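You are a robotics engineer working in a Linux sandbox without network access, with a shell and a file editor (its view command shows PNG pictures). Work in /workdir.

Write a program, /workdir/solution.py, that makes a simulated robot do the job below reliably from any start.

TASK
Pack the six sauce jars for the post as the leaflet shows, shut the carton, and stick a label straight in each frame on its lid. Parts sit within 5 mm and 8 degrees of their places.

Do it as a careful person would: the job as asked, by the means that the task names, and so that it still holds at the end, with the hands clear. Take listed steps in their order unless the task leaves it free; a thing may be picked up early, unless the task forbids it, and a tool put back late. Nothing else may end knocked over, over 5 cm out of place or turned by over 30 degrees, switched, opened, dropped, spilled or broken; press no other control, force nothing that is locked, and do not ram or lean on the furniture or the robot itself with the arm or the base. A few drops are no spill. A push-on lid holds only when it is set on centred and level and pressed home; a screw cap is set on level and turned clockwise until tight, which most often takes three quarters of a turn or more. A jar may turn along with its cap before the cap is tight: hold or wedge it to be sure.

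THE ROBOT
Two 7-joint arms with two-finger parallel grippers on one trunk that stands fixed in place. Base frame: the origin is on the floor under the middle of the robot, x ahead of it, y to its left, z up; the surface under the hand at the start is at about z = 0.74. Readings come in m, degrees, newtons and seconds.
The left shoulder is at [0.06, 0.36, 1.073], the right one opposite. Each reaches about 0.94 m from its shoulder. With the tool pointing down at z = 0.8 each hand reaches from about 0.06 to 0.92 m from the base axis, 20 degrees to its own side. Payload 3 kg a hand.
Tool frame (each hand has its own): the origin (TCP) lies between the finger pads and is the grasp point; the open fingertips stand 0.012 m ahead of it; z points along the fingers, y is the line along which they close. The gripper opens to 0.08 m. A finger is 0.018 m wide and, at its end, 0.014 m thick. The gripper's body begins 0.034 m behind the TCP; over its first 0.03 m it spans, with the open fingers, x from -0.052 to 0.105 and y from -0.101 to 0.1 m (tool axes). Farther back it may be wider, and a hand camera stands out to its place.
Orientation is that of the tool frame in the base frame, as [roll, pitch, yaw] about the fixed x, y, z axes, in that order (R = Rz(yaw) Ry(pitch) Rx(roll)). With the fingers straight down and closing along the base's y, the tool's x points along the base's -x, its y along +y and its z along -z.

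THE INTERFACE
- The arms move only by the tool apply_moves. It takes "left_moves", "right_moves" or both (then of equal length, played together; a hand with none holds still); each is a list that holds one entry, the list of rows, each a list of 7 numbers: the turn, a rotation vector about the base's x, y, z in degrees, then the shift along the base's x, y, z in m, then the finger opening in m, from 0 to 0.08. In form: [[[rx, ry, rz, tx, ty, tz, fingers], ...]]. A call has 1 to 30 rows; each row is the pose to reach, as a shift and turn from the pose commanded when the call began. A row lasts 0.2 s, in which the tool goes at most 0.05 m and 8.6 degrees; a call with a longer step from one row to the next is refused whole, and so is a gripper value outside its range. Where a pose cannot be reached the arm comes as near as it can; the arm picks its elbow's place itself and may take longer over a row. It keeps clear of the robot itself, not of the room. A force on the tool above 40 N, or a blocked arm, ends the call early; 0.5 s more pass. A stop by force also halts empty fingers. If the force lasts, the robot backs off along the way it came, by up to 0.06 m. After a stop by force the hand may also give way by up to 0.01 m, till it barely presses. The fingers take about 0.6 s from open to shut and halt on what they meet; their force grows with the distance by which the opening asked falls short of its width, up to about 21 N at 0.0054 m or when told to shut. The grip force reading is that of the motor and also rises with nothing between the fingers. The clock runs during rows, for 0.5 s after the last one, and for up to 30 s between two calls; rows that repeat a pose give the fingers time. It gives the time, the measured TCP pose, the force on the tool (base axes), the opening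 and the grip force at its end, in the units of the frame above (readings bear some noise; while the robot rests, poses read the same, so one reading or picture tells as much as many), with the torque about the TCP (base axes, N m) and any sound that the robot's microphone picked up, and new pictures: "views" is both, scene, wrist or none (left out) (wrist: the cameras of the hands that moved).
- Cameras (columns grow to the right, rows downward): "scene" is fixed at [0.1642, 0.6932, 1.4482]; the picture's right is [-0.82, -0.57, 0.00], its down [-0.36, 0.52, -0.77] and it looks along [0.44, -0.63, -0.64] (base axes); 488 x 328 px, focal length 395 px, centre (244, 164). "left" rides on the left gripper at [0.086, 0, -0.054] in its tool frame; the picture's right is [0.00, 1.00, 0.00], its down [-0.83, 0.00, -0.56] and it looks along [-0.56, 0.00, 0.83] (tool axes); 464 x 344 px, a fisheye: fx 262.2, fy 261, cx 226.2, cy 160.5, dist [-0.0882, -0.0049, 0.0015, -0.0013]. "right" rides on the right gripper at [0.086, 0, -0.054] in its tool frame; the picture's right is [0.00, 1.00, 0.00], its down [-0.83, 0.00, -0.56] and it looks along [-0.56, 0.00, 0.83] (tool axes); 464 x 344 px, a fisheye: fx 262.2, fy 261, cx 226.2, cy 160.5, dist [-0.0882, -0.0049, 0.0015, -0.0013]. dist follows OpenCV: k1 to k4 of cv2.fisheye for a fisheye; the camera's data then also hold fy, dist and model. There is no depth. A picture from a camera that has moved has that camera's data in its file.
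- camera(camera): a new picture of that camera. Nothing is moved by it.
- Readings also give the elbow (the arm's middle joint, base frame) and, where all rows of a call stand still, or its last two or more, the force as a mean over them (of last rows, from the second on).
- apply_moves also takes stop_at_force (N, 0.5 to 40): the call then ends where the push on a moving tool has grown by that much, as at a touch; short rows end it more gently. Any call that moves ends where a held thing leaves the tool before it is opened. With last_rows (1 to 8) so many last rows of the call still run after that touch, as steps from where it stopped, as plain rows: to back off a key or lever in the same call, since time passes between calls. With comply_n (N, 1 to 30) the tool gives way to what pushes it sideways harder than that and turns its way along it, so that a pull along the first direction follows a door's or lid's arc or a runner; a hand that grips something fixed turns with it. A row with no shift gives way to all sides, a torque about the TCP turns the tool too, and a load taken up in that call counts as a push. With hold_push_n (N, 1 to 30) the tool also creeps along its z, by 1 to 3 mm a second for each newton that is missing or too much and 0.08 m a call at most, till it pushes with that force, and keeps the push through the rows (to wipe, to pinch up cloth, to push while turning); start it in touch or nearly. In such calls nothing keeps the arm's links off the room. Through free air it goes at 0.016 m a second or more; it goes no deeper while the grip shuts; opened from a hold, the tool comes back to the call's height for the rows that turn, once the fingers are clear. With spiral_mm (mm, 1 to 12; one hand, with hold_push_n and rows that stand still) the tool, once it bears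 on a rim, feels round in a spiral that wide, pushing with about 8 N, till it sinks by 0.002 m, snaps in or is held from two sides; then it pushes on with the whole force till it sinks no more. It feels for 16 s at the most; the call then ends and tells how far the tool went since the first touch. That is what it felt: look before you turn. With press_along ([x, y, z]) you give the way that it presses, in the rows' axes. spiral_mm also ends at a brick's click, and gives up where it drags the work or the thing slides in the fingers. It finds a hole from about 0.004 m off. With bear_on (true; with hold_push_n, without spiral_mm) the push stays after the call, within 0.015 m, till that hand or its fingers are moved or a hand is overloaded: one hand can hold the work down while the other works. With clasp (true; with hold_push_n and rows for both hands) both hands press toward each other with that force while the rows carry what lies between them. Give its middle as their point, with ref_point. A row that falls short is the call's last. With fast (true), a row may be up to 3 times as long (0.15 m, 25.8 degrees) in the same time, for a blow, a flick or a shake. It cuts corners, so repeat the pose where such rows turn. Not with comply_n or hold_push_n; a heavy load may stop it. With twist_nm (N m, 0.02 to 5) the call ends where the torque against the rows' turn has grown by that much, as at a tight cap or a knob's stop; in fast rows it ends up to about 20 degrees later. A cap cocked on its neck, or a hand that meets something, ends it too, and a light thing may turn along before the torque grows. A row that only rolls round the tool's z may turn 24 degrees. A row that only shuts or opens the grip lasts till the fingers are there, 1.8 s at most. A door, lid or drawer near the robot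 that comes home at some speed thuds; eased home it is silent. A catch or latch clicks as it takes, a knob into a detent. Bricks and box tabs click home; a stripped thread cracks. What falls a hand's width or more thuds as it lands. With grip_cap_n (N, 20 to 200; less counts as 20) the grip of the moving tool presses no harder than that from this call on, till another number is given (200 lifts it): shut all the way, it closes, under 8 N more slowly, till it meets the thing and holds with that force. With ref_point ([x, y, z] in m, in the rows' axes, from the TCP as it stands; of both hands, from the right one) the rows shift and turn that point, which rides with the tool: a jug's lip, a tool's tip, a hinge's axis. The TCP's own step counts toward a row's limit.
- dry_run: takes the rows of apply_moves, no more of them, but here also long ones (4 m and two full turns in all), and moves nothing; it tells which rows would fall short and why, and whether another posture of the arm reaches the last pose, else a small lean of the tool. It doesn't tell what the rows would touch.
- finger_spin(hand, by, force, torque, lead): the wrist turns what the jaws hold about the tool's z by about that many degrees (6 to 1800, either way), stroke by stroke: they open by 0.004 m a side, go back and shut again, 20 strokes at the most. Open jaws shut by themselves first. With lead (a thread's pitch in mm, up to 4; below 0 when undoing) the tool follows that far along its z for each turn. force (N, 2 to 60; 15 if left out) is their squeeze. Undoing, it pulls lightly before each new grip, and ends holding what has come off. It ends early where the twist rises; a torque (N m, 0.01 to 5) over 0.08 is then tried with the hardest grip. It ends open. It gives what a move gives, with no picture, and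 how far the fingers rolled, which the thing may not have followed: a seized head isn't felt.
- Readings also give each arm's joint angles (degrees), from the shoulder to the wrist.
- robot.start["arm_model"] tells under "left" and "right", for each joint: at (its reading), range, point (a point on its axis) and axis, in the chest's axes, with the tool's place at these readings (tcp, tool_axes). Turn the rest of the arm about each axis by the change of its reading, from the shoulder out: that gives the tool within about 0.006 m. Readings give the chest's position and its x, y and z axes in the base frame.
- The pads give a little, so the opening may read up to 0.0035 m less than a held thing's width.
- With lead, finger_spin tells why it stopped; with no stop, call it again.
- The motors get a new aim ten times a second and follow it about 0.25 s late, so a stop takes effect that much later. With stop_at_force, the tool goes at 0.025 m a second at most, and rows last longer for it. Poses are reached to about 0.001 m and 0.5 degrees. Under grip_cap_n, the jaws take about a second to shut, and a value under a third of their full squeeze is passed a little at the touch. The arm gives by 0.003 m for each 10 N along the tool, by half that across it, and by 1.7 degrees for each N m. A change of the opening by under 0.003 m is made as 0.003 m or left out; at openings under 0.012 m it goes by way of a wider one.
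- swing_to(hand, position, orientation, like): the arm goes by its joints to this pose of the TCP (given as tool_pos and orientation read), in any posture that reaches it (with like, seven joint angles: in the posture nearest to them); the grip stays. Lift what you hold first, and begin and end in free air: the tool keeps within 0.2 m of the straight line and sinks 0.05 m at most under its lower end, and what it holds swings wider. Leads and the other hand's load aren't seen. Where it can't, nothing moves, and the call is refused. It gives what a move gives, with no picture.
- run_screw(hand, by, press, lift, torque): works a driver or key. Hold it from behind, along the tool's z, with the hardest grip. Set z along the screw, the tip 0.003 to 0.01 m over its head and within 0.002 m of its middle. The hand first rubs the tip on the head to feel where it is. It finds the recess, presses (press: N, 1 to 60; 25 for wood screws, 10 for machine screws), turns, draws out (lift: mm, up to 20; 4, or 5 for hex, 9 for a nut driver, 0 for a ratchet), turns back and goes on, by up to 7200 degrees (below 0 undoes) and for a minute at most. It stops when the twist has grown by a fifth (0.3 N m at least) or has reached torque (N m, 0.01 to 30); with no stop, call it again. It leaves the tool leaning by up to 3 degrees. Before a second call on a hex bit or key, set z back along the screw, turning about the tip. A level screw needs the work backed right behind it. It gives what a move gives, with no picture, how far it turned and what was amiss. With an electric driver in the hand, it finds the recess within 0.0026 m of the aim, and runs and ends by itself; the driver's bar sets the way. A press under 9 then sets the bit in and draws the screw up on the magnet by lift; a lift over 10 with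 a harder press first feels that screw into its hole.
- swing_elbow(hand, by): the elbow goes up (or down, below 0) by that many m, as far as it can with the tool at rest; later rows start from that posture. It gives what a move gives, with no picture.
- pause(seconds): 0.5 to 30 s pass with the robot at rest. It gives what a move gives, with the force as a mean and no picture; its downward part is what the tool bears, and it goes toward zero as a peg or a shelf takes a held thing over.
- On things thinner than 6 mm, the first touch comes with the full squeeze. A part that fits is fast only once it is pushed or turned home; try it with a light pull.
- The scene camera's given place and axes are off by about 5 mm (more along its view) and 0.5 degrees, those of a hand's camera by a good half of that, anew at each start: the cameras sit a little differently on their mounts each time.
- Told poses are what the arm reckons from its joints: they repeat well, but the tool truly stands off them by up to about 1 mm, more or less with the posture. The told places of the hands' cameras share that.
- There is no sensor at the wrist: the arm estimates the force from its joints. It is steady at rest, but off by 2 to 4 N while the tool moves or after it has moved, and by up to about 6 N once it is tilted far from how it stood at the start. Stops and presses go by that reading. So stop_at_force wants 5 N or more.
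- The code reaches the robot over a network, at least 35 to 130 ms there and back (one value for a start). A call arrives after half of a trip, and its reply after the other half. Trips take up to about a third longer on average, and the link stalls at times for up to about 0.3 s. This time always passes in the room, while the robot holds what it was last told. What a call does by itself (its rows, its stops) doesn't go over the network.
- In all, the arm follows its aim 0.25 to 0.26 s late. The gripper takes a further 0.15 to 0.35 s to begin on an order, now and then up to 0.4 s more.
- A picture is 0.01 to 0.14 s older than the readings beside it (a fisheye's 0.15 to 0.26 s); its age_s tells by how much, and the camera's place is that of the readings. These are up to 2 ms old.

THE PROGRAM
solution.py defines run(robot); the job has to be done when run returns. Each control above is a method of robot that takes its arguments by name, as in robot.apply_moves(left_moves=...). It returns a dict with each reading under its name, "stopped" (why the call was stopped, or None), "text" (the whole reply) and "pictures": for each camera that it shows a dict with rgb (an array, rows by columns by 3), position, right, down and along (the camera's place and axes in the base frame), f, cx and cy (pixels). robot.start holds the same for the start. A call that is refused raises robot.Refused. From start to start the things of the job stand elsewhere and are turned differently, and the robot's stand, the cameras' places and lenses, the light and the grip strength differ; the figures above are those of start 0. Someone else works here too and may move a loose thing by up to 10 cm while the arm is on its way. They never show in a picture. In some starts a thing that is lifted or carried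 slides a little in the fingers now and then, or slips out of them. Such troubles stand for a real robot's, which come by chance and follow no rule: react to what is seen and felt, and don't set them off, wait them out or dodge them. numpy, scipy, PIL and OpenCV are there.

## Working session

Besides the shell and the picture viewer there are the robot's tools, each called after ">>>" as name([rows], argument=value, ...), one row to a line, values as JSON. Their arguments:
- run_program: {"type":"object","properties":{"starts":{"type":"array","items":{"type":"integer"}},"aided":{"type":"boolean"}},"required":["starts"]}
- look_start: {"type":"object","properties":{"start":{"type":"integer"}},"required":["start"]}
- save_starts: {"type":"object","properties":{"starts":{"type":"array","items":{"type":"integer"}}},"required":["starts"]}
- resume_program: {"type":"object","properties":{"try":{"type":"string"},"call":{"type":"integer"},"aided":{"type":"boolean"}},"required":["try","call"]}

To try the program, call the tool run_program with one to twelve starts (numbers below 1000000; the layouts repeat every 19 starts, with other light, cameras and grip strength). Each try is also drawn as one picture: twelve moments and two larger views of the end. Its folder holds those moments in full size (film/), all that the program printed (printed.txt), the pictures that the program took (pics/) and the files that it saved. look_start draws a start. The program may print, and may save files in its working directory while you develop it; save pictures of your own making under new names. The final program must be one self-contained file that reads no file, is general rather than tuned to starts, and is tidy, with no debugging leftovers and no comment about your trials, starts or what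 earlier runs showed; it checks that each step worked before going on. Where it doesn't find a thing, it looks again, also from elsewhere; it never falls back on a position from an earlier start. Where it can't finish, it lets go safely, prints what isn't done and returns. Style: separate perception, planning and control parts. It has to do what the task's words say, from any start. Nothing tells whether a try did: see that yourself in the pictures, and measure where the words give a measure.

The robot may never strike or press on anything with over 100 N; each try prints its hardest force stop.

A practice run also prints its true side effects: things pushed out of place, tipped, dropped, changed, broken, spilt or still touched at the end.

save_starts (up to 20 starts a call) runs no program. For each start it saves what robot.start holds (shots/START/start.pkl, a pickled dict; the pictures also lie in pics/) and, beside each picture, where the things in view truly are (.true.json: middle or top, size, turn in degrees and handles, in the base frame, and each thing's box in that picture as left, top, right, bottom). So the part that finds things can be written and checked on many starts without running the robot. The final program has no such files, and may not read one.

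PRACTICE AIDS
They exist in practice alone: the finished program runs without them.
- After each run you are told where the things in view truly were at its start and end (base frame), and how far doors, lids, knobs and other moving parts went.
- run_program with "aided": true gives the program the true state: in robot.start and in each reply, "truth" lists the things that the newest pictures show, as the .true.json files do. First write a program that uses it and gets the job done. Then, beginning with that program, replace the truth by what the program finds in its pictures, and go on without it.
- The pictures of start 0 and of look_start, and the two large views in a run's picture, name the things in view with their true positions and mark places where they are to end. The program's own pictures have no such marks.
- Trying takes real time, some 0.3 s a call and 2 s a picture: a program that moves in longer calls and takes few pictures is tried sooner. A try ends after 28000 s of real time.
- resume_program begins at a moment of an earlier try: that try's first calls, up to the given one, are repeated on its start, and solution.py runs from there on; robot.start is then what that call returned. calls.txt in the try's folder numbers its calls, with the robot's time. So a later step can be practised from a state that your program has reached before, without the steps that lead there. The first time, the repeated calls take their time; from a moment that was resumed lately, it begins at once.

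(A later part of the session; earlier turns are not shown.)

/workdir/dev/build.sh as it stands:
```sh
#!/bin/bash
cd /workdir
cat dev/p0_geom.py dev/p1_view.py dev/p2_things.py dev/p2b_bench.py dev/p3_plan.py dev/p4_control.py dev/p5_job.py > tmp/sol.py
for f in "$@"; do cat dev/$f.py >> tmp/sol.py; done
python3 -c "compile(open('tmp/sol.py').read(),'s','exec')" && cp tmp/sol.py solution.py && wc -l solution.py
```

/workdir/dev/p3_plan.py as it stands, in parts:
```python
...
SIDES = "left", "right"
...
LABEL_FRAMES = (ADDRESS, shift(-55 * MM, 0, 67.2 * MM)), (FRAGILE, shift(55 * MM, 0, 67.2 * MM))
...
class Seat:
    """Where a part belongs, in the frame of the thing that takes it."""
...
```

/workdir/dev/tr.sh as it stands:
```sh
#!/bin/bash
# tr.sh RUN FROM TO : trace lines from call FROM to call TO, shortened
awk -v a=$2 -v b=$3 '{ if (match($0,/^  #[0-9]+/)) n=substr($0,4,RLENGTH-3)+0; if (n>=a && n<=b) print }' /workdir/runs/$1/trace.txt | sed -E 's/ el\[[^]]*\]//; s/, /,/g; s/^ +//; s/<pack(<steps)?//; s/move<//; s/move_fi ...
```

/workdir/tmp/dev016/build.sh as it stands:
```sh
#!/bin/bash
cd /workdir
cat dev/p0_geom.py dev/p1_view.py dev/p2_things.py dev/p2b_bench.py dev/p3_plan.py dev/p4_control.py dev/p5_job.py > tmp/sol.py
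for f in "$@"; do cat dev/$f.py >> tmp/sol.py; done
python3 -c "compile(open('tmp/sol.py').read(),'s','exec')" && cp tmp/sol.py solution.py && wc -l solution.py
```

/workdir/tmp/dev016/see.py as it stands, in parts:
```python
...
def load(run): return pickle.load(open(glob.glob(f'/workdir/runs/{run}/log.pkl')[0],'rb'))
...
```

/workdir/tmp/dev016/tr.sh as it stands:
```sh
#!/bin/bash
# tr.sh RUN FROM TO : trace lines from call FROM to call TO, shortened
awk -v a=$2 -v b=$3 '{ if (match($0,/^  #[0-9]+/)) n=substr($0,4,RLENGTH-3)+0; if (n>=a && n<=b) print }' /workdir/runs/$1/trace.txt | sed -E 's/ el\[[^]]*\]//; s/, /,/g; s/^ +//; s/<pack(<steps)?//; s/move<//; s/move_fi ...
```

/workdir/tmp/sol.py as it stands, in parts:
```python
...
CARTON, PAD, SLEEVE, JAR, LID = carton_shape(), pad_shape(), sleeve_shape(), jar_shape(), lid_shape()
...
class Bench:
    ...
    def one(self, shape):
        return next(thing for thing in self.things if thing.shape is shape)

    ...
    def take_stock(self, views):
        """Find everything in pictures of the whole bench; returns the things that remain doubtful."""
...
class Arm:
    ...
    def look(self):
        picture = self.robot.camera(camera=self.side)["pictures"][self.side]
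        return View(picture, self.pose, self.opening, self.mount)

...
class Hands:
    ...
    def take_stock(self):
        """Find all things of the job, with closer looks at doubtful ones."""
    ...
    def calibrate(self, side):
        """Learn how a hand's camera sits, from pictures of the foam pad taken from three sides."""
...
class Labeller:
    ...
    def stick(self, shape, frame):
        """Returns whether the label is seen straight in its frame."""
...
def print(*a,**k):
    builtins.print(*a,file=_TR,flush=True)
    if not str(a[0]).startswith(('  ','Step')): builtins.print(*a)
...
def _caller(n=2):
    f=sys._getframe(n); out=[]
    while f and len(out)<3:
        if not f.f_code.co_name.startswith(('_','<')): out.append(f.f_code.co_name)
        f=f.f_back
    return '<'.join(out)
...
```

```bash
cd /workdir; n=$(grep "STATE.*stick" runs/018_start2/trace.txt | head -1 | sed -E 's/.*call ([0-9]+).*/\1/'); dev/tr.sh 018_start2 $n 999 210
```

```text
fit_pair lid -> True sup 0.80/327 [712.9 92.2 764.1 | -0.1 0.1 -93.0] moved [0.2 -0.4 0.1 | -0.1 0.1 -0.1]
fit_pair carton -> True sup 1.00/32 [713.1 92.3 740.0 | 0 0 -92.9] TRUE-est [-0.1,0.7,0] yaw -0.1
misfit lid sits_one<g aside 0.5 high 0.4 lean 0.1 [0.1 -0.3 0.1 | -0.1 0.1 -0.1]
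Step: the address label.
STATE after call 342: stick address label
#343 t764.4 r travel<use n15 [419.8 -459.5 1039.5 | 180 0.1 180.0] e[-0.2,0.5,-0.5] F[-0.7,-0.6,-0.8] op0.0799 gf0.0 
#344 t769.2 l travel<approach n21 [841.5 430.6 883.0 | 150.0 0.3 74.0] e[0,-0.3,-0.5] F[1.7,1.0,-0.6] op0.0437 gf0.0 
#345 PIC 122 l locate<approach<peel
confirm address label -> True sup 1.00/52 [875.3 421.4 826.0 | 0 0 -106.3] moved [-0.3 2.2 0 | 0 0 -0.2]
#346 t773.2 l pinch_tab<peel n17 [854.6 427.1 833.0 | 149.9 -0.1 73.7] e[-0.6,-0.2,-0.5] F[-0.5,1.0,-0.6] op0.0437 gf0.1 
#347 t776.2 l pinch_tab<peel n12 [866.1 424.1 854.1 | 149.9 -0.1 73.7] e[-0.2,0,0.1] F[0.4,-0.4,-0.8] op0.0437 gf0.2 
#348 t777.6 l pinch_tab<peel n4 [858.4 426.4 849.7 | 149.9 -0.1 73.7] e[0.3,-0.1,0.3] F[1.5,-0.3,-0.5] op0.0198 gf0.1 
#349 t778.9 l pinch_tab<peel n4 [851.8 428.4 845.7 | 149.9 -0.1 73.7] e[0.1,0.1,0] F[2.1,0.2,-1.2] op0.0004 gf43.7 
#350 t779.9 l set_fingers<pinch_tab n2 [851.8 428.4 845.8 | 149.9 -0.1 73.7] e[0.1,0,0.1] F[2.1,0.2,-1.2] op0.0004 gf42.6 
#351 t786.5 l peel<stick n30 [877.2 420.9 917.7 | 149.9 -0.1 73.7] e[0,0,-0.5] F[-0.1,0,-2.5] op0.0004 gf43.0 
#352 t787.6 l peel<stick n3 [877.4 420.8 922.0 | 149.9 -0.1 73.7] e[0.2,-0.1,0.1] F[0.6,0,-1.6] op0.0004 gf43.0 
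#353 t791.6 l travel<aim n17 [723.7 146.6 923.8 | 155.1 0 87.0] e[0.1,-0.1,-0.4] F[1.2,0.3,0] op0.0004 gf43.8 
#354 t795.6 r travel<post_watcher n17 [563.7 -16.4 968.8 | 180 37.0 -139.9] e[-0.3,0.4,0.1] F[-0.2,-1.3,-0.8] op0.0799 gf0.1 
#355 PIC 123 l views<locate_parcel<aim
confirm lid -> True sup 0.78/269 [713.3 92.0 764.0 | 0 0 -93.2] moved [0.2 0.5 0 | 0 0 -0.2]
fit_pair address label -> True sup 0.95/39 [739.5 145.9 889.5 | -65.1 0.3 -92.8] moved [-0.1 1.8 -0.1 | 0 -0.1 0.4]
fit_pair lid -> True sup 0.78/269 [713.3 92.0 764.0 | 0 0 -93.2]
slide address label [-0.1 0 1.8 | 0 0.4 -0.1]
#357 t801.7 l lay<stick n26 [693.8 148.7 861.4 | 154.9 0.5 86.6] e[0.6,0.4,0.6] F[1.4,0.5,-0.4] op0.0004 gf43.2 
#358 t805.1 l lay<stick n14 [692.9 147.5 851.8 | 154.7 0.4 86.3] e[0.2,-0.8,2.4] F[1.6,0.1,3.7] op0.0004 gf43.1 
#359 t805.8 l lay<stick n1 [692.8 147.4 851.4 | 154.7 0.5 86.4] e[0.1,-0.7,1.3] F[1.8,-0.2,3.4] op0.0004 gf43.2 
#360 t807.0 l lay<stick n3 [698.5 147.5 855.6 | 155.0 0.4 86.4] e[-0.7,0.3,-1.2] F[0.1,0.2,-0.7] op0.0144 gf0.0 
#361 t809.1 l lay<stick n8 [689.2 147.9 859.6 | 155.0 0.4 86.4] e[0,0.2,-1.2] F[1.2,-0.6,-1.0] op0.0144 gf0.0 
#362 t813.1 l lay<stick n17 [669.2 148.8 901.1 | 155.0 0.4 86.4] e[-0.1,0,-0.7] F[0.6,-0.9,-1.0] op0.0144 gf0.0 
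#363 t815.5 l press_on<stick n9 [742.7 145.7 848.8 | 180 0 87.0] e[-0.3,0.3,-0.4] F[1.7,-0.4,0.2] op0.0 gf29.9 
#364 t817.3 l press_on<stick n8 [743.1 145.7 843.9 | 180 0 87.0] e[0.1,0.3,6.7] F[0.4,1.1,1.7] op0.0 gf30.5 ["stopped in row 6 (left hand): the force on the tool changed by as much as was asked; the commanded p
#365 t819.2 l press_on<stick n7 [743.3 145.2 868.4 | 180 0 87.0] e[0.3,-0.2,0.2] F[1.1,0.5,-0.9] op0.0 gf30.4 
#366 t821.0 l press_on<stick n6 [716.3 146.3 848.8 | 180 0 87.0] e[-0.1,-0.6,-0.4] F[0.8,0.2,0.4] op0.0 gf30.3 
#367 t822.9 l press_on<stick n8 [717.0 146.4 844.0 | 180 0 86.5] e[0.6,-0.5,6.8] F[0.2,-0.7,0.6] op0.0 gf30.5 ["stopped in row 7 (left hand): the force on the tool changed by as much as was asked; the commanded
#368 t824.9 l press_on<stick n7 [716.5 147.0 867.5 | 180 0 86.5] e[0.1,0.1,-0.7] F[1.7,0.5,-0.6] op0.0 gf30.4 
#369 t826.6 l press_on<stick n6 [689.5 148.1 849.1 | 180 0 87.0] e[-0.2,-0.3,-0.1] F[0.1,-0.5,0.9] op0.0 gf30.2 
#370 t828.5 l press_on<stick n8 [690.0 147.9 844.0 | 180 0 87.0] e[0.3,-0.5,6.8] F[0.8,-0.2,1.7] op0.0 gf30.6 ["stopped in row 7 (left hand): the force on the tool changed by as much as was asked; the commanded
#371 t830.4 l press_on<stick n7 [689.7 148.7 867.5 | 180 0 87.0] e[0,0.3,-0.7] F[-0.2,0.2,-0.1] op0.0 gf29.8 
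#372 t831.8 l press_on<stick n4 [716.4 147.4 902.4 | 180 0 87.0] e[0,0.5,-0.8] F[0.4,-0.1,-0.8] op0.0 gf29.8 
#373 PIC 125 l views<press_on<stick
confirm lid -> True sup 0.79/250 [714.2 93.3 764.0 | 0 0 -92.9] moved [-1.4 0.8 0 | 0 0 0.3]
confirm address label -> True sup 1.00/60 [715.1 147.5 831.2 | 0 0 -93.5] moved [0.9 -1.8 0 | 0 0 -0.6]
Step: the fragile label.
STATE after call 374: stick fragile label
#375 t836.4 r travel<use n17 [420.0 -459.8 1039.6 | 180 0.2 -180.0] e[0,0.2,-0.4] F[-0.8,-1.1,-0.3] op0.0799 gf0.0 
#376 t839.0 l travel<approach n10 [819.2 354.0 882.9 | 149.9 0 73.7] e[0,-0.1,-0.6] F[0.7,-0.7,-0.6] op0.0436 gf0.0 
#377 PIC 127 l locate<approach<peel
confirm fragile label -> True sup 1.00/52 [852.6 344.6 826.0 | 0 0 -106.2] moved [-0.2 1.8 0 | 0 0 0]
#378 t842.9 l pinch_tab<peel n16 [832.8 350.2 833.4 | 149.9 0 73.7] e[0.3,-0.3,-0.1] F[1.2,0.3,-1.2] op0.0436 gf0.0 
#379 t845.8 l pinch_tab<peel n12 [843.3 346.9 853.9 | 149.9 0 73.7] e[-0.3,-0.3,-0.1] F[0.1,0.1,-0.4] op0.0436 gf0.0 
#380 t847.2 l pinch_tab<peel n4 [835.3 350.2 849.7 | 149.9 0 73.7] e[-0.1,0.6,0.3] F[1.0,-0.5,0] op0.0196 gf0.0 
#381 t848.6 l pinch_tab<peel n4 [829.4 351.2 845.5 | 149.9 0 73.7] e[0.5,-0.3,-0.2] F[1.9,0.4,-0.5] op0.0004 gf43.1 
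#382 t849.5 l set_fingers<pinch_tab n2 [829.4 351.2 845.5 | 149.9 0 73.7] e[0.3,-0.2,-0.1] F[1.8,0.2,-0.4] op0.0004 gf43.8 
#383 t856.1 l peel<stick n30 [854.3 344.3 918.3 | 149.9 0 73.7] e[-0.2,0.2,0.1] F[0.3,-0.2,-1.9] op0.0004 gf43.7 
#384 t857.2 l peel<stick n3 [854.2 343.9 921.6 | 149.9 0 73.7] e[-0.3,-0.2,-0.3] F[0.4,-0.1,-1.3] op0.0004 gf42.6 
#385 t862.3 l travel<aim n22 [719.3 38.1 924.4 | 155.2 -0.2 87.0] e[0,0.1,0.2] F[0.1,-1.5,-0.8] op0.0004 gf43.0 
#386 t865.9 r travel<post_watcher n15 [526.3 -100.5 985.8 | 180 37.0 -140.2] e[0.1,0.3,0.7] F[-0.1,-1.4,0.7] op0.0799 gf0.1 
#387 PIC 128 l views<locate_parcel<aim
confirm lid -> True sup 0.75/274 [714.4 92.9 764.0 | 0 0 -93.0] moved [0.4 0.2 0 | 0 0 -0.1]
fit_pair fragile label -> True sup 0.90/39 [735.5 37.7 889.2 | -65.3 0.9 -92.6] moved [-0.4 2.7 -0.1 | -0.1 0 0.8]
fit_pair lid -> True sup 0.76/272 [714.5 92.9 764.0 | 0 0 -93.0]
slide fragile label [-0.1 0 2.7 | 0.1 0.8 0]
#389 t871.8 l lay<stick n25 [687.7 39.5 862.2 | 155.0 0.9 87.0] e[-0.4,0.2,0.5] F[-1.6,-1.4,1.8] op0.0004 gf43.6 
#390 t875.2 l lay<stick n14 [687.2 39.5 851.8 | 154.8 0.9 87.0] e[-0.4,0.2,1.5] F[0.1,0.6,3.8] op0.0004 gf43.5 
#391 t876.0 l lay<stick n1 [687.2 39.5 851.6 | 154.8 0.9 87.0] e[-0.2,0.1,0.9] F[0.6,0.4,3.7] op0.0004 gf42.8 
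#392 t877.1 l lay<stick n3 [693.4 39.2 855.6 | 154.8 0.9 87.0] e[-0.1,0,-1.2] F[-1.2,0.2,-1.3] op0.0144 gf0.1 
#393 t879.3 l lay<stick n8 [684.4 39.5 860.2 | 154.8 0.9 87.0] e[0.9,-0.2,-0.6] F[1.3,0,-0.8] op0.0144 gf0.0 
#394 t883.2 l lay<stick n17 [663.8 41.1 901.8 | 154.8 0.9 87.0] e[0.2,0.4,0] F[0.5,-0.3,-1.9] op0.0144 gf0.1 
#395 t885.4 l press_on<stick n9 [738.4 36.2 852.7 | 180 -0.1 86.7] e[0.1,-0.4,3.5] F[0.7,0.3,2.6] op0.0004 gf41.4 ['stopped in row 9 (left hand): the force on the tool passed its limit at 40 N (the readings are
Setback: the hand met something on its way.
#396 t886.8 l set_fingers<back_off n2 [738.2 36.3 852.4 | 180 -0.1 86.8] e[-0.2,0.1,-0.3] F[0.4,1.3,0.5] op0.0144 gf0.0 
#397 t888.4 l back_off<recovering n5 [737.9 36.7 864.5 | 180 -0.1 86.8] e[-0.3,0.4,-0.5] F[0.1,1.4,-0.1] op0.0144 gf0.1 
#398 t889.9 r back_off<recovering n5 [526.5 -101.0 995.9 | 180 37.0 -140.3] e[0.2,-0.5,0.1] F[1.3,-1.4,-2.6] op0.0799 gf0.0 
#399 t891.5 l press_on<stick n5 [738.7 36.3 852.1 | 180 0 86.8] e[0.4,-0.3,2.9] F[0.6,0.3,5.7] op0.0004 gf41.1 
#400 t893.0 l press_on<stick n9 [739.5 36.3 852.1 | 180 0 86.8] e[1.2,-0.3,14.9] F[1.3,1.2,1.9] op0.0004 gf41.0 ["stopped in row 5 (left hand): the force on the tool changed by as much as was asked; the command
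#401 t894.8 l press_on<stick n6 [736.7 36.1 867.2 | 180 0 87.3] e[-1.6,-0.5,-1.0] F[0,0.8,-1.0] op0.0004 gf41.7 
#402 t896.4 l press_on<stick n6 [710.6 38.1 852.6 | 180 0 87.3] e[-1.0,0.2,3.4] F[-1.0,0.2,1.6] op0.0004 gf41.2 ['stopped in row 6 (left hand): the force on the tool passed its limit at 40 N (the readings are f
Setback: the hand met something on its way.
#403 t897.8 l set_fingers<back_off n2 [710.5 38.1 852.5 | 180 0 87.3] e[-0.1,0,-0.1] F[0.4,0.3,-0.7] op0.0144 gf0.2 
#404 t899.3 l back_off<recovering n5 [710.4 38.0 865.0 | 180 0 87.3] e[-0.1,-0.1,0] F[0.8,0.6,-0.7] op0.0144 gf0.1 
#405 t900.9 r back_off<recovering n5 [526.7 -100.8 1006.5 | 180 37.0 -140.3] e[0.2,0.2,0.6] F[0.3,0.1,-1.2] op0.0799 gf0.0 
#406 t904.3 r travel<use n14 [419.2 -460.3 1040.0 | 180 0.2 -179.9] e[-0.8,-0.3,0] F[-0.5,-0.2,0.7] op0.0799 gf0.0 
#407 t909.2 l travel<use n22 [419.2 500.4 1039.6 | 180 0 -180.0] e[-0.8,0.4,-0.4] F[0.7,-1.2,-0.5] op0.0799 gf0.0 
Not done: the fragile label is not seen straight in its frame.
cpu 134.401548075
```

```bash
cd /workdir; for r in 016_start1 016_start7 018_start2 018_start8 018_start13; do echo == $r; dev/tr.sh $r 300 999 170 | grep -E "lay<|slide.*label" | grep -E "slide| n(1|2[0-9]|1[2-6]|3|8) " | grep -v "op0.0 \|op0.0799" | cut -c1-150; done
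```

```text
== 016_start1
#360 t785.7 l lay<stick n24 [718.5 11.9 858.3 | 155.0 0 -0.3] e[0.1,0,-0.9] F[1.1,-0.8,0] op0.0004 gf31.9 
#361 t788.1 l lay<stick n14 [718.6 11.8 854.7 | 155.0 -0.1 -0.3] e[0.2,-0.6,6.9] F[1.5,-0.3,-0.3] op0.0004 gf32.1 ["stopped in row 9 (left hand): the 
#362 t788.9 l lay<stick n1 [718.7 11.8 854.9 | 155.0 -0.1 -0.3] e[0.1,0,0.2] F[1.3,-0.4,0] op0.0004 gf32.0 
#363 t790.0 l lay<stick n3 [718.1 5.3 860.0 | 155.0 0 -0.3] e[-0.5,-0.2,0.3] F[1.3,-1.4,0.2] op0.0144 gf0.1 
#364 t792.2 l lay<stick n8 [718.2 15.9 863.7 | 155.0 -0.1 -0.3] e[-0.4,0.4,0] F[0.1,-0.5,0.7] op0.0144 gf0.1 
#393 t861.2 l lay<stick n25 [607.9 12.3 859.2 | 155.2 0 -0.2] e[-0.5,0.1,0] F[0.2,-1.3,0.4] op0.0004 gf31.5 
#394 t864.2 l lay<stick n14 [608.0 12.8 851.5 | 155.2 0 -0.1] e[-0.4,0,3.7] F[1.6,-1.7,1.3] op0.0004 gf31.4 ["stopped in row 12 (left hand): the force
#395 t865.0 l lay<stick n1 [608.1 12.7 851.6 | 155.2 0 -0.2] e[0.1,-0.1,0.1] F[1.4,-1.5,1.3] op0.0004 gf30.9 
#396 t866.1 l lay<stick n3 [607.8 6.7 856.9 | 155.2 0 -0.1] e[-0.2,0.2,0.4] F[1.1,-0.4,0.2] op0.0144 gf0.1 
#397 t868.3 l lay<stick n8 [608.2 16.5 860.5 | 155.2 0 -0.1] e[0.2,0,0.0] F[1.3,-1.5,0.8] op0.0144 gf0.1 
== 016_start7
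#372 t828.9 l lay<stick n24 [535.7 201.6 859.5 | 155.1 0.1 96.9] e[0,-0.1,0.3] F[-2.2,-0.9,-0.7] op0.0003 gf20.8 
#373 t831.8 l lay<stick n14 [535.2 201.6 851.5 | 155.1 0.1 96.9] e[0,-0.1,3.7] F[1.7,0.7,-1.9] op0.0003 gf21.2 ["stopped in row 12 (left hand): the fo
#374 t832.6 l lay<stick n1 [535.2 201.6 851.5 | 155.1 0.1 96.9] e[0,0.0,0] F[1.5,0.1,-2.2] op0.0003 gf21.5 
#375 t833.7 l lay<stick n3 [542.1 202.3 857.0 | 155.1 0.1 96.9] e[0.6,0,0.5] F[0.9,-0.6,-2.4] op0.0143 gf0.1 
#376 t835.9 l lay<stick n8 [531.6 201.4 860.2 | 155.1 0.1 96.9] e[0,0.2,-0.3] F[-0.2,-1.0,-3.5] op0.0143 gf0.1 
#404 t901.0 l lay<stick n25 [548.3 92.4 858.9 | 154.9 0 96.9] e[-0.4,-0.1,-0.3] F[0.8,-0.7,-1.8] op0.0006 gf21.2 
#405 t904.1 l lay<stick n14 [548.7 92.4 851.7 | 154.7 0.1 96.7] e[0.5,0,3.9] F[0.6,-1.3,-1.6] op0.0006 gf20.9 ["stopped in row 13 (left hand): the for
#406 t905.0 l lay<stick n1 [548.8 92.3 851.9 | 154.7 0.1 96.7] e[0.1,-0.1,0.2] F[0.6,-0.9,-1.6] op0.0006 gf20.5 
#407 t906.1 l lay<stick n3 [555.0 93.2 857.1 | 154.7 0.2 96.7] e[0,0.1,0.4] F[-2.1,-1.2,-1.0] op0.0143 gf0.0 
#408 t908.3 l lay<stick n8 [545.5 91.9 860.6 | 154.7 0.2 96.7] e[0.4,-0.1,-0.1] F[-0.9,-2.3,-1.1] op0.014 gf0.0 
== 018_start2
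slide address label [-0.1 0 1.8 | 0 0.4 -0.1]
#357 t801.7 l lay<stick n26 [693.8 148.7 861.4 | 154.9 0.5 86.6] e[0.6,0.4,0.6] F[1.4,0.5,-0.4] op0.0004 gf43.2 
#358 t805.1 l lay<stick n14 [692.9 147.5 851.8 | 154.7 0.4 86.3] e[0.2,-0.8,2.4] F[1.6,0.1,3.7] op0.0004 gf43.1 
#359 t805.8 l lay<stick n1 [692.8 147.4 851.4 | 154.7 0.5 86.4] e[0.1,-0.7,1.3] F[1.8,-0.2,3.4] op0.0004 gf43.2 
#360 t807.0 l lay<stick n3 [698.5 147.5 855.6 | 155.0 0.4 86.4] e[-0.7,0.3,-1.2] F[0.1,0.2,-0.7] op0.0144 gf0.0 
#361 t809.1 l lay<stick n8 [689.2 147.9 859.6 | 155.0 0.4 86.4] e[0,0.2,-1.2] F[1.2,-0.6,-1.0] op0.0144 gf0.0 
slide fragile label [-0.1 0 2.7 | 0.1 0.8 0]
#389 t871.8 l lay<stick n25 [687.7 39.5 862.2 | 155.0 0.9 87.0] e[-0.4,0.2,0.5] F[-1.6,-1.4,1.8] op0.0004 gf43.6 
#390 t875.2 l lay<stick n14 [687.2 39.5 851.8 | 154.8 0.9 87.0] e[-0.4,0.2,1.5] F[0.1,0.6,3.8] op0.0004 gf43.5 
#391 t876.0 l lay<stick n1 [687.2 39.5 851.6 | 154.8 0.9 87.0] e[-0.2,0.1,0.9] F[0.6,0.4,3.7] op0.0004 gf42.8 
#392 t877.1 l lay<stick n3 [693.4 39.2 855.6 | 154.8 0.9 87.0] e[-0.1,0,-1.2] F[-1.2,0.2,-1.3] op0.0144 gf0.1 
#393 t879.3 l lay<stick n8 [684.4 39.5 860.2 | 154.8 0.9 87.0] e[0.9,-0.2,-0.6] F[1.3,0,-0.8] op0.0144 gf0.0 
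== 018_start8
slide address label [0.2 0 2.3 | 0.1 1.5 -0.1]
#380 t883.2 l lay<stick n26 [712.1 162.4 861.4 | 155.0 1.3 88.9] e[-0.3,-0.1,0.1] F[2.8,0.4,1.5] op0.0004 gf35.3 
#381 t886.6 l lay<stick n14 [711.7 162.1 851.1 | 154.8 1.2 88.7] e[-0.2,-0.4,1.3] F[2.4,1.4,6.7] op0.0004 gf35.1 
#382 t887.5 l lay<stick n1 [711.7 162.1 851.0 | 154.8 1.2 88.8] e[-0.1,-0.3,0.8] F[2.8,1.2,6.5] op0.0004 gf35.0 
#383 t888.7 l lay<stick n3 [717.7 162.2 854.9 | 154.8 1.2 88.8] e[-0.3,0.2,-1.2] F[2.2,0.9,1.3] op0.0144 gf0.1 
#384 t890.9 l lay<stick n8 [708.3 162.6 859.1 | 154.8 1.2 88.8] e[0.3,0.5,-1.0] F[1.1,2.4,-0.3] op0.0144 gf0.1 
slide fragile label [-1.2 0 -2.8 | 0 1.5 0]
#412 t957.1 l lay<stick n27 [714.8 52.9 856.4 | 154.9 1.3 88.5] e[0,-0.9,-0.2] F[1.6,1.5,2.4] op0.0004 gf35.0 
#413 t960.5 l lay<stick n14 [714.1 53.4 847.9 | 154.9 1.3 88.5] e[-0.2,-0.4,2.8] F[-0.4,2.1,8.6] op0.0004 gf35.2 
#414 t961.3 l lay<stick n1 [714.1 53.4 847.9 | 154.9 1.3 88.5] e[-0.1,-0.3,1.9] F[-0.3,2.2,8.6] op0.0004 gf35.5 
#415 t962.5 l lay<stick n3 [720.5 53.7 851.5 | 154.9 1.3 88.5] e[0.1,0.4,-1.4] F[2.0,1.5,0.9] op0.0144 gf0.0 
#416 t964.8 l lay<stick n8 [710.6 53.8 855.8 | 154.9 1.3 88.5] e[0.2,0.4,-1.1] F[3.1,3.6,-0.5] op0.0144 gf0.0 
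== 018_start13
slide address label [0 0 -2.9 | 0.1 2.4 -0.1]
#378 t848.7 l lay<stick n27 [609.1 106.7 856.9 | 154.9 2.0 85.0] e[0.1,0.3,0.3] F[2.2,-0.6,2.4] op0.0003 gf44.4 
#379 t852.0 l lay<stick n14 [608.3 106.2 848.2 | 154.9 2.0 85.0] e[-0.2,-0.2,3.0] F[3.9,1.1,4.6] op0.0003 gf44.4 ["stopped in row 14 (left hand): the 
#380 t852.8 l lay<stick n1 [608.3 106.2 848.1 | 154.9 2.0 85.0] e[0,0.0,-0.1] F[4.4,0.8,4.7] op0.0003 gf43.7 
#381 t853.9 l lay<stick n3 [614.2 106.1 852.8 | 154.9 2.0 84.9] e[-0.4,0.3,-0.4] F[2.2,2.6,0.8] op0.0143 gf0.1 
#382 t856.1 l lay<stick n8 [604.9 106.3 856.7 | 154.9 2.0 85.0] e[0.2,-0.2,-0.5] F[3.2,0.2,1.2] op0.0143 gf0.0 
slide fragile label [0 0 0 | 0 0 0]
#422 t939.0 l lay<stick n27 [591.1 -4.0 868.5 | 153.2 14.7 81.2] e[1.0,-0.3,7.5] F[2.6,2.0,15.3] op0.001 gf44.5 
#423 t942.7 l lay<stick n16 [589.4 -3.8 850.3 | 154.2 14.4 81.3] e[-0.2,-0.1,0.7] F[2.3,1.0,3.2] op0.001 gf44.5 ["stopped in row 16 (left hand): the f
#424 t943.5 l lay<stick n1 [589.4 -3.9 850.7 | 154.2 14.5 81.4] e[0,-0.1,0.4] F[2.4,1.1,3.1] op0.001 gf44.4 
#425 t944.6 l lay<stick n3 [596.4 -3.9 855.6 | 154.2 14.5 81.4] e[0.7,0.1,0.3] F[1.4,0.4,-0.7] op0.014 gf0.2 
#426 t946.8 l lay<stick n8 [586.1 -3.7 858.5 | 154.2 14.5 81.4] e[0.4,0,-0.8] F[4.2,1.8,1.3] op0.014 gf0.1 
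```

```bash
cd /workdir; ls runs/018_start2/film | head -20; ls dev/e*.py; grep -l "letting_go\|tab" dev/e*.py; ls runs | head -40
```

```text
00_0s.png
01_36s.png
02_76s.png
03_100s.png
04_159s.png
05_202s.png
06_286s.png
07_359s.png
08_503s.png
09_635s.png
10_828s.png
11_909s.png
dev/e1.py
dev/e2.py
dev/e3.py
dev/e4.py
dev/e5.py
dev/e6.py
dev/e7.py
dev/e8.py
dev/ed.py
dev/env.py
002_start4
003_start0
004_start0
005_start0
006_start0
007_start0
008_start0
009_start1
009_start8
010_start0
010_start10
010_start11
010_start12
010_start13
010_start2
010_start3
010_start4
010_start5
010_start6
010_start7
010_start9
011_start14
011_start15
011_start16
011_start17
011_start18
012_start0
013_start0
013_start1
013_start13
013_start5
014_start0
014_start1
014_start13
014_start5
015_start0
015_start1
015_start13
015_start5
016_start1
```

```bash
cd /workdir; wc -l dev/e[1-8].py; grep -il "label\|peel" dev/e*.py dev/x_control.py dev/base.py; cat dev/e8.py | head -120; for r in 004 005 006 007 008; do echo == $r; ls runs/${r}_*/ | tr '\n' ' '; done
```

```text
   26 dev/e1.py
   43 dev/e2.py
   60 dev/e3.py
   22 dev/e4.py
   25 dev/e5.py
   40 dev/e6.py
   19 dev/e7.py
   21 dev/e8.py
  256 total
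def run(robot):
    np.set_printoptions(suppress=True,precision=2)
    R=Arm(robot,'right'); S=SHOULDER['right']; out=[]
    def dry(*Ts):
        rows=[[*map(float,Rotation.from_matrix(T[:3,:3]@R.pose[:3,:3].T).as_rotvec(degrees=True)),*map(float,T[:3,3]-R.pose[:3,3]),0.08] for T in Ts]
        return robot.dry_run(right_moves=[rows])
    R.move(tool_pose([0.45,-0.25,0.93],20),hold=2)
    first=True
    for az in (35,0):
      for d in (0.18,0.21,0.24,0.28,0.78,0.80,0.82):
        for z in (0.79,0.90):
            p=S+d*np.array([np.cos(np.radians(az)),np.sin(np.radians(az)),0]); p[2]=z
            r=dry(tool_pose([p[0],p[1],0.92],az),tool_pose(p,az))
            if first: print({k:v for k,v in r.items() if k!='pictures'}); first=False
            if az==35 or d<0.3: print(az,d,z,r['text'][:230].replace('\n',' '))
    for d in (0.26,0.22):
      for yaw in (35,100,-30):
        p=S+d*np.array([np.cos(np.radians(35)),np.sin(np.radians(35)),0]); p[2]=0.9
        R.move(tool_pose(p,yaw),hold=3); print(R.reply['right_joint angles'])
        p[2]=0.84; R.move(tool_pose(p,yaw),hold=3); print(R.reply['right_joint angles'])
    R.move(tool_pose([0.45,-0.25,0.93],20),hold=2); print(R.reply['right_joint angles']); print(R.reply['text'])
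== 004
calls.txt film film.png log.pkl pics printed.txt solution.py == 005
calls.txt film film.png log.pkl pics printed.txt solution.py == 006
calls.txt film film.png log.pkl pics printed.txt solution.py == 007
calls.txt film film.png log.pkl pics printed.txt solution.py == 008
calls.txt film film.png log.pkl pics printed.txt solution.py 
```

```bash
cd /workdir; python3 - <<'E'
import pickle
for r in ('018_start2','018_start8','018_start13'):
    L=pickle.load(open(f'runs/{r}/log.pkl','rb'))
    print(r,[(i,e[0][:22],e[1][0]) for i,e in enumerate(L)][-14:])
E
dev/tr.sh 018_start13 362 378 170; dev/tr.sh 018_start8 398 412 170
```

```text
018_start2 [(116, 'views<locate_parcel<ai', 'l'), (117, 'watch<views<locate_par', 'r'), (118, 'views<locate_parcel<ai', 'l'), (119, 'watch<views<locate_par', 'r'), (120, 'views<sits<pack_one', 'l'), (121, 'watch<views<sits', 'r'), (122, 'locate<approach<peel', 'l'), (123, 'views<locate_parcel<ai', 'l'), (124, 'watch<views<locate_par', 'r'), (125, 'views<press_on<stick', 'l'), (126, 'watch<views<press_on', 'r'), (127, 'locate<approach<peel', 'l'), (128, 'views<locate_parcel<ai', 'l'), (129, 'watch<views<locate_par', 'r')]
018_start8 [(124, 'views<locate_parcel<ai', 'l'), (125, 'watch<views<locate_par', 'r'), (126, 'views<locate_parcel<ai', 'l'), (127, 'watch<views<locate_par', 'r'), (128, 'views<sits<pack_one', 'l'), (129, 'watch<views<sits', 'r'), (130, 'locate<approach<peel', 'l'), (131, 'views<locate_parcel<ai', 'l'), (132, 'watch<views<locate_par', 'r'), (133, 'views<press_on<stick', 'l'), (134, 'watch<views<press_on', 'r'), (135, 'locate<approach<peel', 'l'), (136, 'views<locate_parcel<ai', 'l'), (137, 'watch<views<locate_par', 'r')]
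018_start13 [(128, 'views<locate_parcel<ai', 'l'), (129, 'watch<views<locate_par', 'r'), (130, 'views<sits<pack_one', 'l'), (131, 'watch<views<sits', 'r'), (132, 'locate<approach<peel', 'l'), (133, 'views<locate_parcel<ai', 'l'), (134, 'watch<views<locate_par', 'r'), (135, 'views<press_on<stick', 'l'), (136, 'watch<views<press_on', 'r'), (137, 'views<press_on<stick', 'l'), (138, 'watch<views<press_on', 'r'), (139, 'locate<approach<peel', 'l'), (140, 'views<locate_parcel<ai', 'l'), (141, 'watch<views<locate_par', 'r')]
#362 PIC 130 l views<sits_one
fit_pair lid -> True sup 0.75/314 [626.3 50.2 764.0 | 0.1 0.1 -93.8] moved [0.1 0.6 0 | 0.1 0.1 -0.1]
fit_pair carton -> True sup 1.00/32 [625.9 50.2 740.0 | 0 0.0 -93.7] TRUE-est [0.1,-1.2,0] yaw -0.3
misfit lid sits_one<g aside 0.7 high 0.3 lean 0.1 [0 0.4 0 | 0.1 0.1 -0.2]
Step: the address label.
STATE after call 363: stick address label
#364 t812.1 r travel<use n15 [420.3 -460.4 1039.8 | 180 0 -179.9] e[0.3,-0.4,-0.2] F[-1.2,0.7,1.4] op0.0798 gf0.0 
#365 t815.9 l travel<approach n16 [831.3 335.7 882.9 | 150.1 0 111.7] e[-0.4,0,-0.6] F[2.2,2.0,1.6] op0.0437 gf0.1 
#366 PIC 132 l locate<approach<peel
confirm address label -> True sup 1.00/52 [863.3 350.7 826.0 | 0 0 -68.5] moved [-2.2 1.9 0 | 0 0 -0.2]
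#367 t819.7 l pinch_tab<peel n16 [843.9 343.5 833.6 | 150.1 0 111.7] e[0.1,0.5,0.1] F[1.4,0.8,0] op0.0437 gf0.0 
#368 t822.6 l pinch_tab<peel n12 [854.7 347.4 854.0 | 150.1 0.1 111.7] e[0.1,0.2,0] F[1.0,0,1.7] op0.0437 gf0.0 
#369 t824.0 l pinch_tab<peel n4 [847.0 344.0 849.5 | 150.1 0 111.2] e[0.4,-0.1,0.1] F[3.3,2.6,2.5] op0.0199 gf0.0 
#370 t825.4 l pinch_tab<peel n4 [839.9 341.4 845.8 | 150.1 0.1 111.2] e[-0.5,-0.2,0.1] F[3.3,0.7,0.7] op0.0003 gf44.0 
#371 t826.3 l set_fingers<pinch_tab n2 [839.9 341.4 845.9 | 150.1 0.1 111.2] e[-0.3,-0.2,0.2] F[3.2,0.6,0.8] op0.0003 gf43.4 
#372 t832.9 l peel<stick n30 [865.3 351.3 918.3 | 150.1 0.1 111.7] e[0.2,-0.1,0.1] F[2.0,0.8,-1.4] op0.0003 gf43.9 
#373 t834.1 l peel<stick n3 [865.6 351.5 921.2 | 150.1 0 111.7] e[0.5,0.1,-0.7] F[4.1,1.4,-0.2] op0.0003 gf44.1 
#374 t838.2 l travel<aim n18 [637.8 104.1 924.6 | 154.9 -0.2 86.0] e[0.1,-0.4,0.4] F[3.1,1.0,1.6] op0.0003 gf43.6 
#375 t842.4 r travel<post_watcher n16 [477.6 -58.4 969.8 | 180 37.0 -139.9] e[-0.2,0.7,0.6] F[-0.1,0.8,-0.6] op0.0798 gf0.1 
#376 PIC 133 l views<locate_parcel<aim
confirm lid -> True sup 0.74/268 [626.4 50.2 764.0 | 0 0 -94.0] moved [0 0.2 0 | 0 0 -0.1]
fit_pair address label -> True sup 0.89/38 [651.9 104.7 894.6 | -64.9 2.3 -92.9] moved [-1.5 -2.9 0 | -0.1 -0.1 2.4]
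fit_pair lid -> True sup 0.75/268 [626.4 50.2 764.0 | 0 0 -94.0]
slide address label [0 0 -2.9 | 0.1 2.4 -0.1]
#378 t848.7 l lay<stick n27 [609.1 106.7 856.9 | 154.9 2.0 85.0] e[0.1,0.3,0.3] F[2.2,-0.6,2.4] op0.0003 gf44.4 
#398 t919.7 r travel<use n18 [419.3 -459.5 1040.0 | 180 0.2 -179.8] e[-0.7,0.5,0] F[1.3,-0.5,1.1] op0.08 gf0.2 
#399 t922.5 l travel<approach n11 [893.1 343.0 883.7 | 149.8 -0.2 109.5] e[0.3,0,0.2] F[2.5,0.9,-0.1] op0.0439 gf0.0 
#400 PIC 135 l locate<approach<peel
confirm fragile label -> True sup 1.00/52 [926.7 355.7 826.0 | 0 0 -71.1] moved [-0.6 3.2 0 | 0 0 -0.7]
#401 t926.7 l pinch_tab<peel n17 [906.6 348.8 833.9 | 149.8 -0.2 109.0] e[-0.3,-0.1,0.4] F[1.2,1.2,0.5] op0.0439 gf0.0 
#402 t929.7 l pinch_tab<peel n12 [917.7 352.3 853.5 | 149.8 -0.2 109.0] e[-0.1,-0.4,-0.5] F[3.0,0.8,0.4] op0.0439 gf0.0 
#403 t931.1 l pinch_tab<peel n4 [909.3 350.2 849.2 | 150.1 0.2 109.0] e[-0.4,0.3,-0.2] F[3.0,2.7,1.6] op0.02 gf0.1 
#404 t932.6 l pinch_tab<peel n4 [903.5 347.8 845.7 | 150.1 0.2 109.0] e[0.1,0.1,0] F[3.4,0.8,1.5] op0.0004 gf35.3 
#405 t933.6 l set_fingers<pinch_tab n2 [903.5 347.8 845.6 | 150.1 0.3 109.0] e[0.1,0,-0.1] F[3.4,0.8,1.4] op0.0004 gf35.0 
#406 t940.2 l peel<stick n30 [928.7 356.5 918.0 | 149.9 -0.2 109.0] e[0.2,0.1,-0.2] F[1.9,1.3,-0.7] op0.0004 gf34.8 
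#407 t941.4 l peel<stick n3 [928.6 356.4 922.0 | 149.9 -0.2 109.0] e[0.1,0,0.1] F[2.4,1.5,-0.4] op0.0004 gf35.0 
#408 t946.9 l travel<aim n23 [743.5 52.2 924.1 | 155.2 0 89.3] e[0.2,-0.2,-0.1] F[3.2,1.6,1.8] op0.0004 gf35.1 
#409 t950.5 r travel<post_watcher n15 [549.1 -87.2 984.5 | 180 36.9 -140.2] e[-0.2,-0.7,-0.4] F[0.7,-1.1,-1.1] op0.08 gf0.1 
#410 PIC 136 l views<locate_parcel<aim
confirm lid -> True sup 0.78/270 [736.8 107.4 764.0 | 0 0 -90.7] moved [0.1 0.7 0 | 0 0 -0.1]
fit_pair fragile label -> True sup 0.97/38 [757.5 51.8 894.0 | -65.2 1.4 -90.0] moved [0.2 -2.9 0.1 | 0 0 1.5]
fit_pair lid -> True sup 0.79/271 [736.8 107.4 764.0 | 0 0 -90.7]
slide fragile label [-1.2 0 -2.8 | 0 1.5 0]
#412 t957.1 l lay<stick n27 [714.8 52.9 856.4 | 154.9 1.3 88.5] e[0,-0.9,-0.2] F[1.6,1.5,2.4] op0.0004 gf35.0 
```

```bash
cd /workdir; cat > dev/xlabel.py <<'E'

_play1=Arm._play
def _play2(self,poses,openings,**kw):
    _play1(self,poses,openings,**kw)
    c=_caller()
    if 'pinch_tab' in c or 'lay' in c or 'peel<' in c+'<' and 'approach' not in c: self.look()
Arm._play=_play2
def leaflet_steps(hands, flaws):
    bench, labeller = hands.bench, Labeller(hands)
    yield "finding the things"
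    hands.take_stock()
    for side in reversed(SIDES):
        hands.calibrate(side)
    bench.parcel=bench.one(LID)
    for shape, offset in LABEL_FRAMES:
        yield f"the {shape.name}"
        if not labeller.stick(shape, Seat(bench.parcel, offset)):
            flaws.append(f"the {shape.name} is not seen straight in its frame")
E
dev/build.sh tail xlabel
```

```text
1969 solution.py
```

>>> run_program(starts=[2,13,8,1], aided=true)

```text
start 2: the program ran to its end; ended at 236 s after 133 calls; force stops 2, the hardest at 40 N; side effects: jp bill is still touched; picture: runs/019_start2/film.png
truly, at the start (base frame, m): jar carton middle [0.713, 0.096, 0.763], turned -95.0 degrees; foam pad middle [0.516, 0.138, 0.745], turned 19.0 degrees; long divider middle [0.537, 0.365, 0.764], turned -88.0 degrees; short divider middle [0.495, 0.363, 0.764], turned -88.0 degrees; short divider middle [0.453, 0.362, 0.764], turned -88.0 degrees; net sleeve middle [0.447, -0.027, 0.764], turned -41.0 degrees; sauce jar middle [0.646, -0.06, 0.775], turned -145.0 degrees; net sleeve middle [0.421, -0.134, 0.764], turned 24.0 degrees; sauce jar middle [0.611, -0.155, 0.775], turned -109.0 degrees; net sleeve middle [0.527, -0.24, 0.764], turned 11.0 degrees; sauce jar middle [0.615, -0.234, 0.775], turned -96.0 degrees; net sleeve middle [0.545, -0.069, 0.764], turned -172.0 degrees; sauce jar middle [0.76, -0.052, 0.775], turned -83.0 degrees; net sleeve middle [0.512, -0.156, 0.764], turned 45.0 degrees; sauce jar middle [0.689, -0.165, 0.775], turned -45.0 degrees; net sleeve middle [0.823, -0.221, 0.764], turned -137.0 degrees
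truly, at the end (base frame, m): jar carton middle [0.713, 0.096, 0.763], turned -95.0 degrees; foam pad middle [0.516, 0.138, 0.745], turned 19.0 degrees; long divider middle [0.51, 0.379, 0.764], turned -88.0 degrees; short divider middle [0.47, 0.377, 0.764], turned -88.0 degrees; short divider middle [0.426, 0.376, 0.764], turned -88.0 degrees; net sleeve middle [0.447, -0.027, 0.764], turned -41.0 degrees; sauce jar middle [0.646, -0.06, 0.775], turned -145.0 degrees; net sleeve middle [0.421, -0.134, 0.764], turned 24.0 degrees; sauce jar middle [0.611, -0.155, 0.775], turned -109.0 degrees; net sleeve middle [0.527, -0.24, 0.764], turned 11.0 degrees; sauce jar middle [0.615, -0.234, 0.775], turned -96.0 degrees; net sleeve middle [0.545, -0.069, 0.764], turned -172.0 degrees; sauce jar middle [0.76, -0.052, 0.775], turned -83.0 degrees; net sleeve middle [0.512, -0.156, 0.764], turned 45.0 degrees; sauce jar middle [0.689, -0.165, 0.775], turned -45.0 degrees; net sleeve middle [0.823, -0.221, 0.764], turned -137.0 degrees
Setback: the hand met something on its way.
Setback: the hand met something on its way.
Setback: the parcel has been moved.
Not done: the address label is not seen straight in its frame; the fragile label is not seen straight in its frame.
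cpu 16.311883129

start 13: the program ran to its end; ended at 244 s after 136 calls; force stops 2, the hardest at 40 N; side effects: none; picture: runs/019_start13/film.png
truly, at the start (base frame, m): jar carton middle [0.626, 0.053, 0.763], turned -95.0 degrees; foam pad middle [0.428, 0.075, 0.745], turned -100.0 degrees; long divider middle [0.44, 0.285, 0.764], turned -100.0 degrees; short divider middle [0.399, 0.292, 0.764], turned -100.0 degrees; short divider middle [0.357, 0.299, 0.764], turned -100.0 degrees; net sleeve middle [0.375, -0.087, 0.764], turned 94.0 degrees; sauce jar middle [0.548, -0.115, 0.775], turned -140.0 degrees; net sleeve middle [0.36, -0.169, 0.764], turned -153.0 degrees; sauce jar middle [0.547, -0.196, 0.775], turned -117.0 degrees; net sleeve middle [0.368, -0.28, 0.764], turned 124.0 degrees; sauce jar middle [0.585, -0.269, 0.775], turned 169.0 degrees; net sleeve middle [0.465, -0.11, 0.764], turned -8.0 degrees; sauce jar middle [0.661, -0.098, 0.775], turned -65.0 degrees; net sleeve middle [0.454, -0.197, 0.764], turned 155.0 degrees; sauce jar middle [0.695, -0.218, 0.775], turned -77.0 degrees; net sleeve middle [0.713, -0.292, 0.764], turned 6.0 degrees
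truly, at the end (base frame, m): jar carton middle [0.626, 0.053, 0.763], turned -95.0 degrees; foam pad middle [0.428, 0.075, 0.745], turned -100.0 degrees; long divider middle [0.44, 0.285, 0.764], turned -100.0 degrees; short divider middle [0.399, 0.292, 0.764], turned -100.0 degrees; short divider middle [0.357, 0.299, 0.764], turned -100.0 degrees; net sleeve middle [0.375, -0.087, 0.764], turned 94.0 degrees; sauce jar middle [0.548, -0.115, 0.775], turned -140.0 degrees; net sleeve middle [0.36, -0.169, 0.764], turned -153.0 degrees; sauce jar middle [0.547, -0.196, 0.775], turned -117.0 degrees; net sleeve middle [0.368, -0.28, 0.764], turned 124.0 degrees; sauce jar middle [0.585, -0.269, 0.775], turned 169.0 degrees; net sleeve middle [0.465, -0.11, 0.764], turned -8.0 degrees; sauce jar middle [0.661, -0.098, 0.775], turned -65.0 degrees; net sleeve middle [0.454, -0.197, 0.764], turned 155.0 degrees; sauce jar middle [0.695, -0.218, 0.775], turned -77.0 degrees; net sleeve middle [0.713, -0.292, 0.764], turned 6.0 degrees
Setback: the hand met something on its way.
Setback: the parcel has been moved.
Setback: the hand met something on its way.
Not done: the address label is not seen straight in its frame; the fragile label is not seen straight in its frame.
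cpu 15.810926822

start 8: the program ran to its end; ended at 244 s after 134 calls; force stops 2, the hardest at 40 N; side effects: jp warn is still touched; picture: runs/019_start8/film.png
truly, at the start (base frame, m): jar carton middle [0.735, 0.11, 0.763], turned -91.0 degrees; foam pad middle [0.565, 0.115, 0.745], turned -94.0 degrees; long divider middle [0.547, 0.371, 0.764], turned -70.0 degrees; short divider middle [0.508, 0.356, 0.764], turned -70.0 degrees; short divider middle [0.468, 0.341, 0.764], turned -70.0 degrees; net sleeve middle [0.52, -0.043, 0.764], turned -4.0 degrees; sauce jar middle [0.923, -0.201, 0.775], turned -33.0 degrees; net sleeve middle [0.462, -0.188, 0.764], turned 94.0 degrees; sauce jar middle [0.682, -0.136, 0.775], turned -108.0 degrees; net sleeve middle [0.43, -0.043, 0.764], turned 170.0 degrees; sauce jar middle [0.638, -0.213, 0.775], turned -154.0 degrees; net sleeve middle [0.625, -0.05, 0.764], turned -118.0 degrees; sauce jar middle [0.718, -0.048, 0.775], turned 82.0 degrees; net sleeve middle [0.551, -0.14, 0.764], turned 143.0 degrees; sauce jar middle [0.802, -0.101, 0.775], turned -134.0 degrees; net sleeve middle [0.543, -0.24, 0.764], turned 173.0 degrees
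truly, at the end (base frame, m): jar carton middle [0.735, 0.11, 0.763], turned -91.0 degrees; foam pad middle [0.565, 0.115, 0.745], turned -94.0 degrees; long divider middle [0.544, 0.37, 0.764], turned -75.0 degrees; short divider middle [0.504, 0.357, 0.764], turned -74.0 degrees; short divider middle [0.463, 0.345, 0.764], turned -74.0 degrees; net sleeve middle [0.52, -0.043, 0.764], turned -4.0 degrees; sauce jar middle [0.923, -0.201, 0.775], turned -33.0 degrees; net sleeve middle [0.462, -0.188, 0.764], turned 94.0 degrees; sauce jar middle [0.682, -0.136, 0.775], turned -108.0 degrees; net sleeve middle [0.43, -0.043, 0.764], turned 170.0 degrees; sauce jar middle [0.638, -0.213, 0.775], turned -154.0 degrees; net sleeve middle [0.625, -0.05, 0.764], turned -118.0 degrees; sauce jar middle [0.718, -0.048, 0.775], turned 82.0 degrees; net sleeve middle [0.551, -0.14, 0.764], turned 143.0 degrees; sauce jar middle [0.802, -0.101, 0.775], turned -134.0 degrees; net sleeve middle [0.543, -0.24, 0.764], turned 173.0 degrees
Setback: the parcel has been moved.
Setback: the hand met something on its way.
Setback: the hand met something on its way.
Not done: the address label is not seen straight in its frame; the fragile label is not seen straight in its frame.
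cpu 15.962019006

start 1: the program ran to its end; ended at 221 s after 124 calls; force stops 2, the hardest at 40 N; side effects: none; picture: runs/019_start1/film.png
truly, at the start (base frame, m): jar carton middle [0.665, -0.011, 0.763], turned -1.0 degrees; foam pad middle [0.472, -0.018, 0.745], turned 100.0 degrees; long divider middle [0.555, 0.204, 0.764], turned -87.0 degrees; short divider middle [0.513, 0.202, 0.764], turned -87.0 degrees; short divider middle [0.471, 0.2, 0.764], turned -87.0 degrees; net sleeve middle [0.477, -0.163, 0.764], turned 79.0 degrees; sauce jar middle [0.648, -0.286, 0.775], turned -92.0 degrees; net sleeve middle [0.446, -0.24, 0.764], turned -178.0 degrees; sauce jar middle [0.752, -0.244, 0.775], turned 94.0 degrees; net sleeve middle [0.464, -0.327, 0.764], turned 129.0 degrees; sauce jar middle [0.656, -0.366, 0.775], turned -43.0 degrees; net sleeve middle [0.737, -0.135, 0.764], turned 167.0 degrees; sauce jar middle [0.651, -0.212, 0.775], turned 140.0 degrees; net sleeve middle [0.568, -0.251, 0.764], turned 180.0 degrees; sauce jar middle [0.867, -0.311, 0.775], turned 71.0 degrees; net sleeve middle [0.548, -0.339, 0.764], turned 172.0 degrees
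truly, at the end (base frame, m): jar carton middle [0.665, -0.011, 0.763], turned -1.0 degrees; foam pad middle [0.472, -0.018, 0.745], turned 100.0 degrees; long divider middle [0.555, 0.204, 0.764], turned -87.0 degrees; short divider middle [0.513, 0.202, 0.764], turned -87.0 degrees; short divider middle [0.471, 0.2, 0.764], turned -87.0 degrees; net sleeve middle [0.477, -0.163, 0.764], turned 79.0 degrees; sauce jar middle [0.648, -0.286, 0.775], turned -92.0 degrees; net sleeve middle [0.446, -0.24, 0.764], turned -178.0 degrees; sauce jar middle [0.752, -0.244, 0.775], turned 94.0 degrees; net sleeve middle [0.464, -0.327, 0.764], turned 129.0 degrees; sauce jar middle [0.656, -0.366, 0.775], turned -43.0 degrees; net sleeve middle [0.737, -0.135, 0.764], turned 167.0 degrees; sauce jar middle [0.651, -0.212, 0.775], turned 140.0 degrees; net sleeve middle [0.568, -0.251, 0.764], turned 180.0 degrees; sauce jar middle [0.867, -0.311, 0.775], turned 71.0 degrees; net sleeve middle [0.548, -0.339, 0.764], turned 172.0 degrees
Setback: the hand met something on its way.
Setback: the hand met something on its way.
Setback: the parcel has been moved.
Not done: the address label is not seen straight in its frame.
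cpu 15.005088995
```

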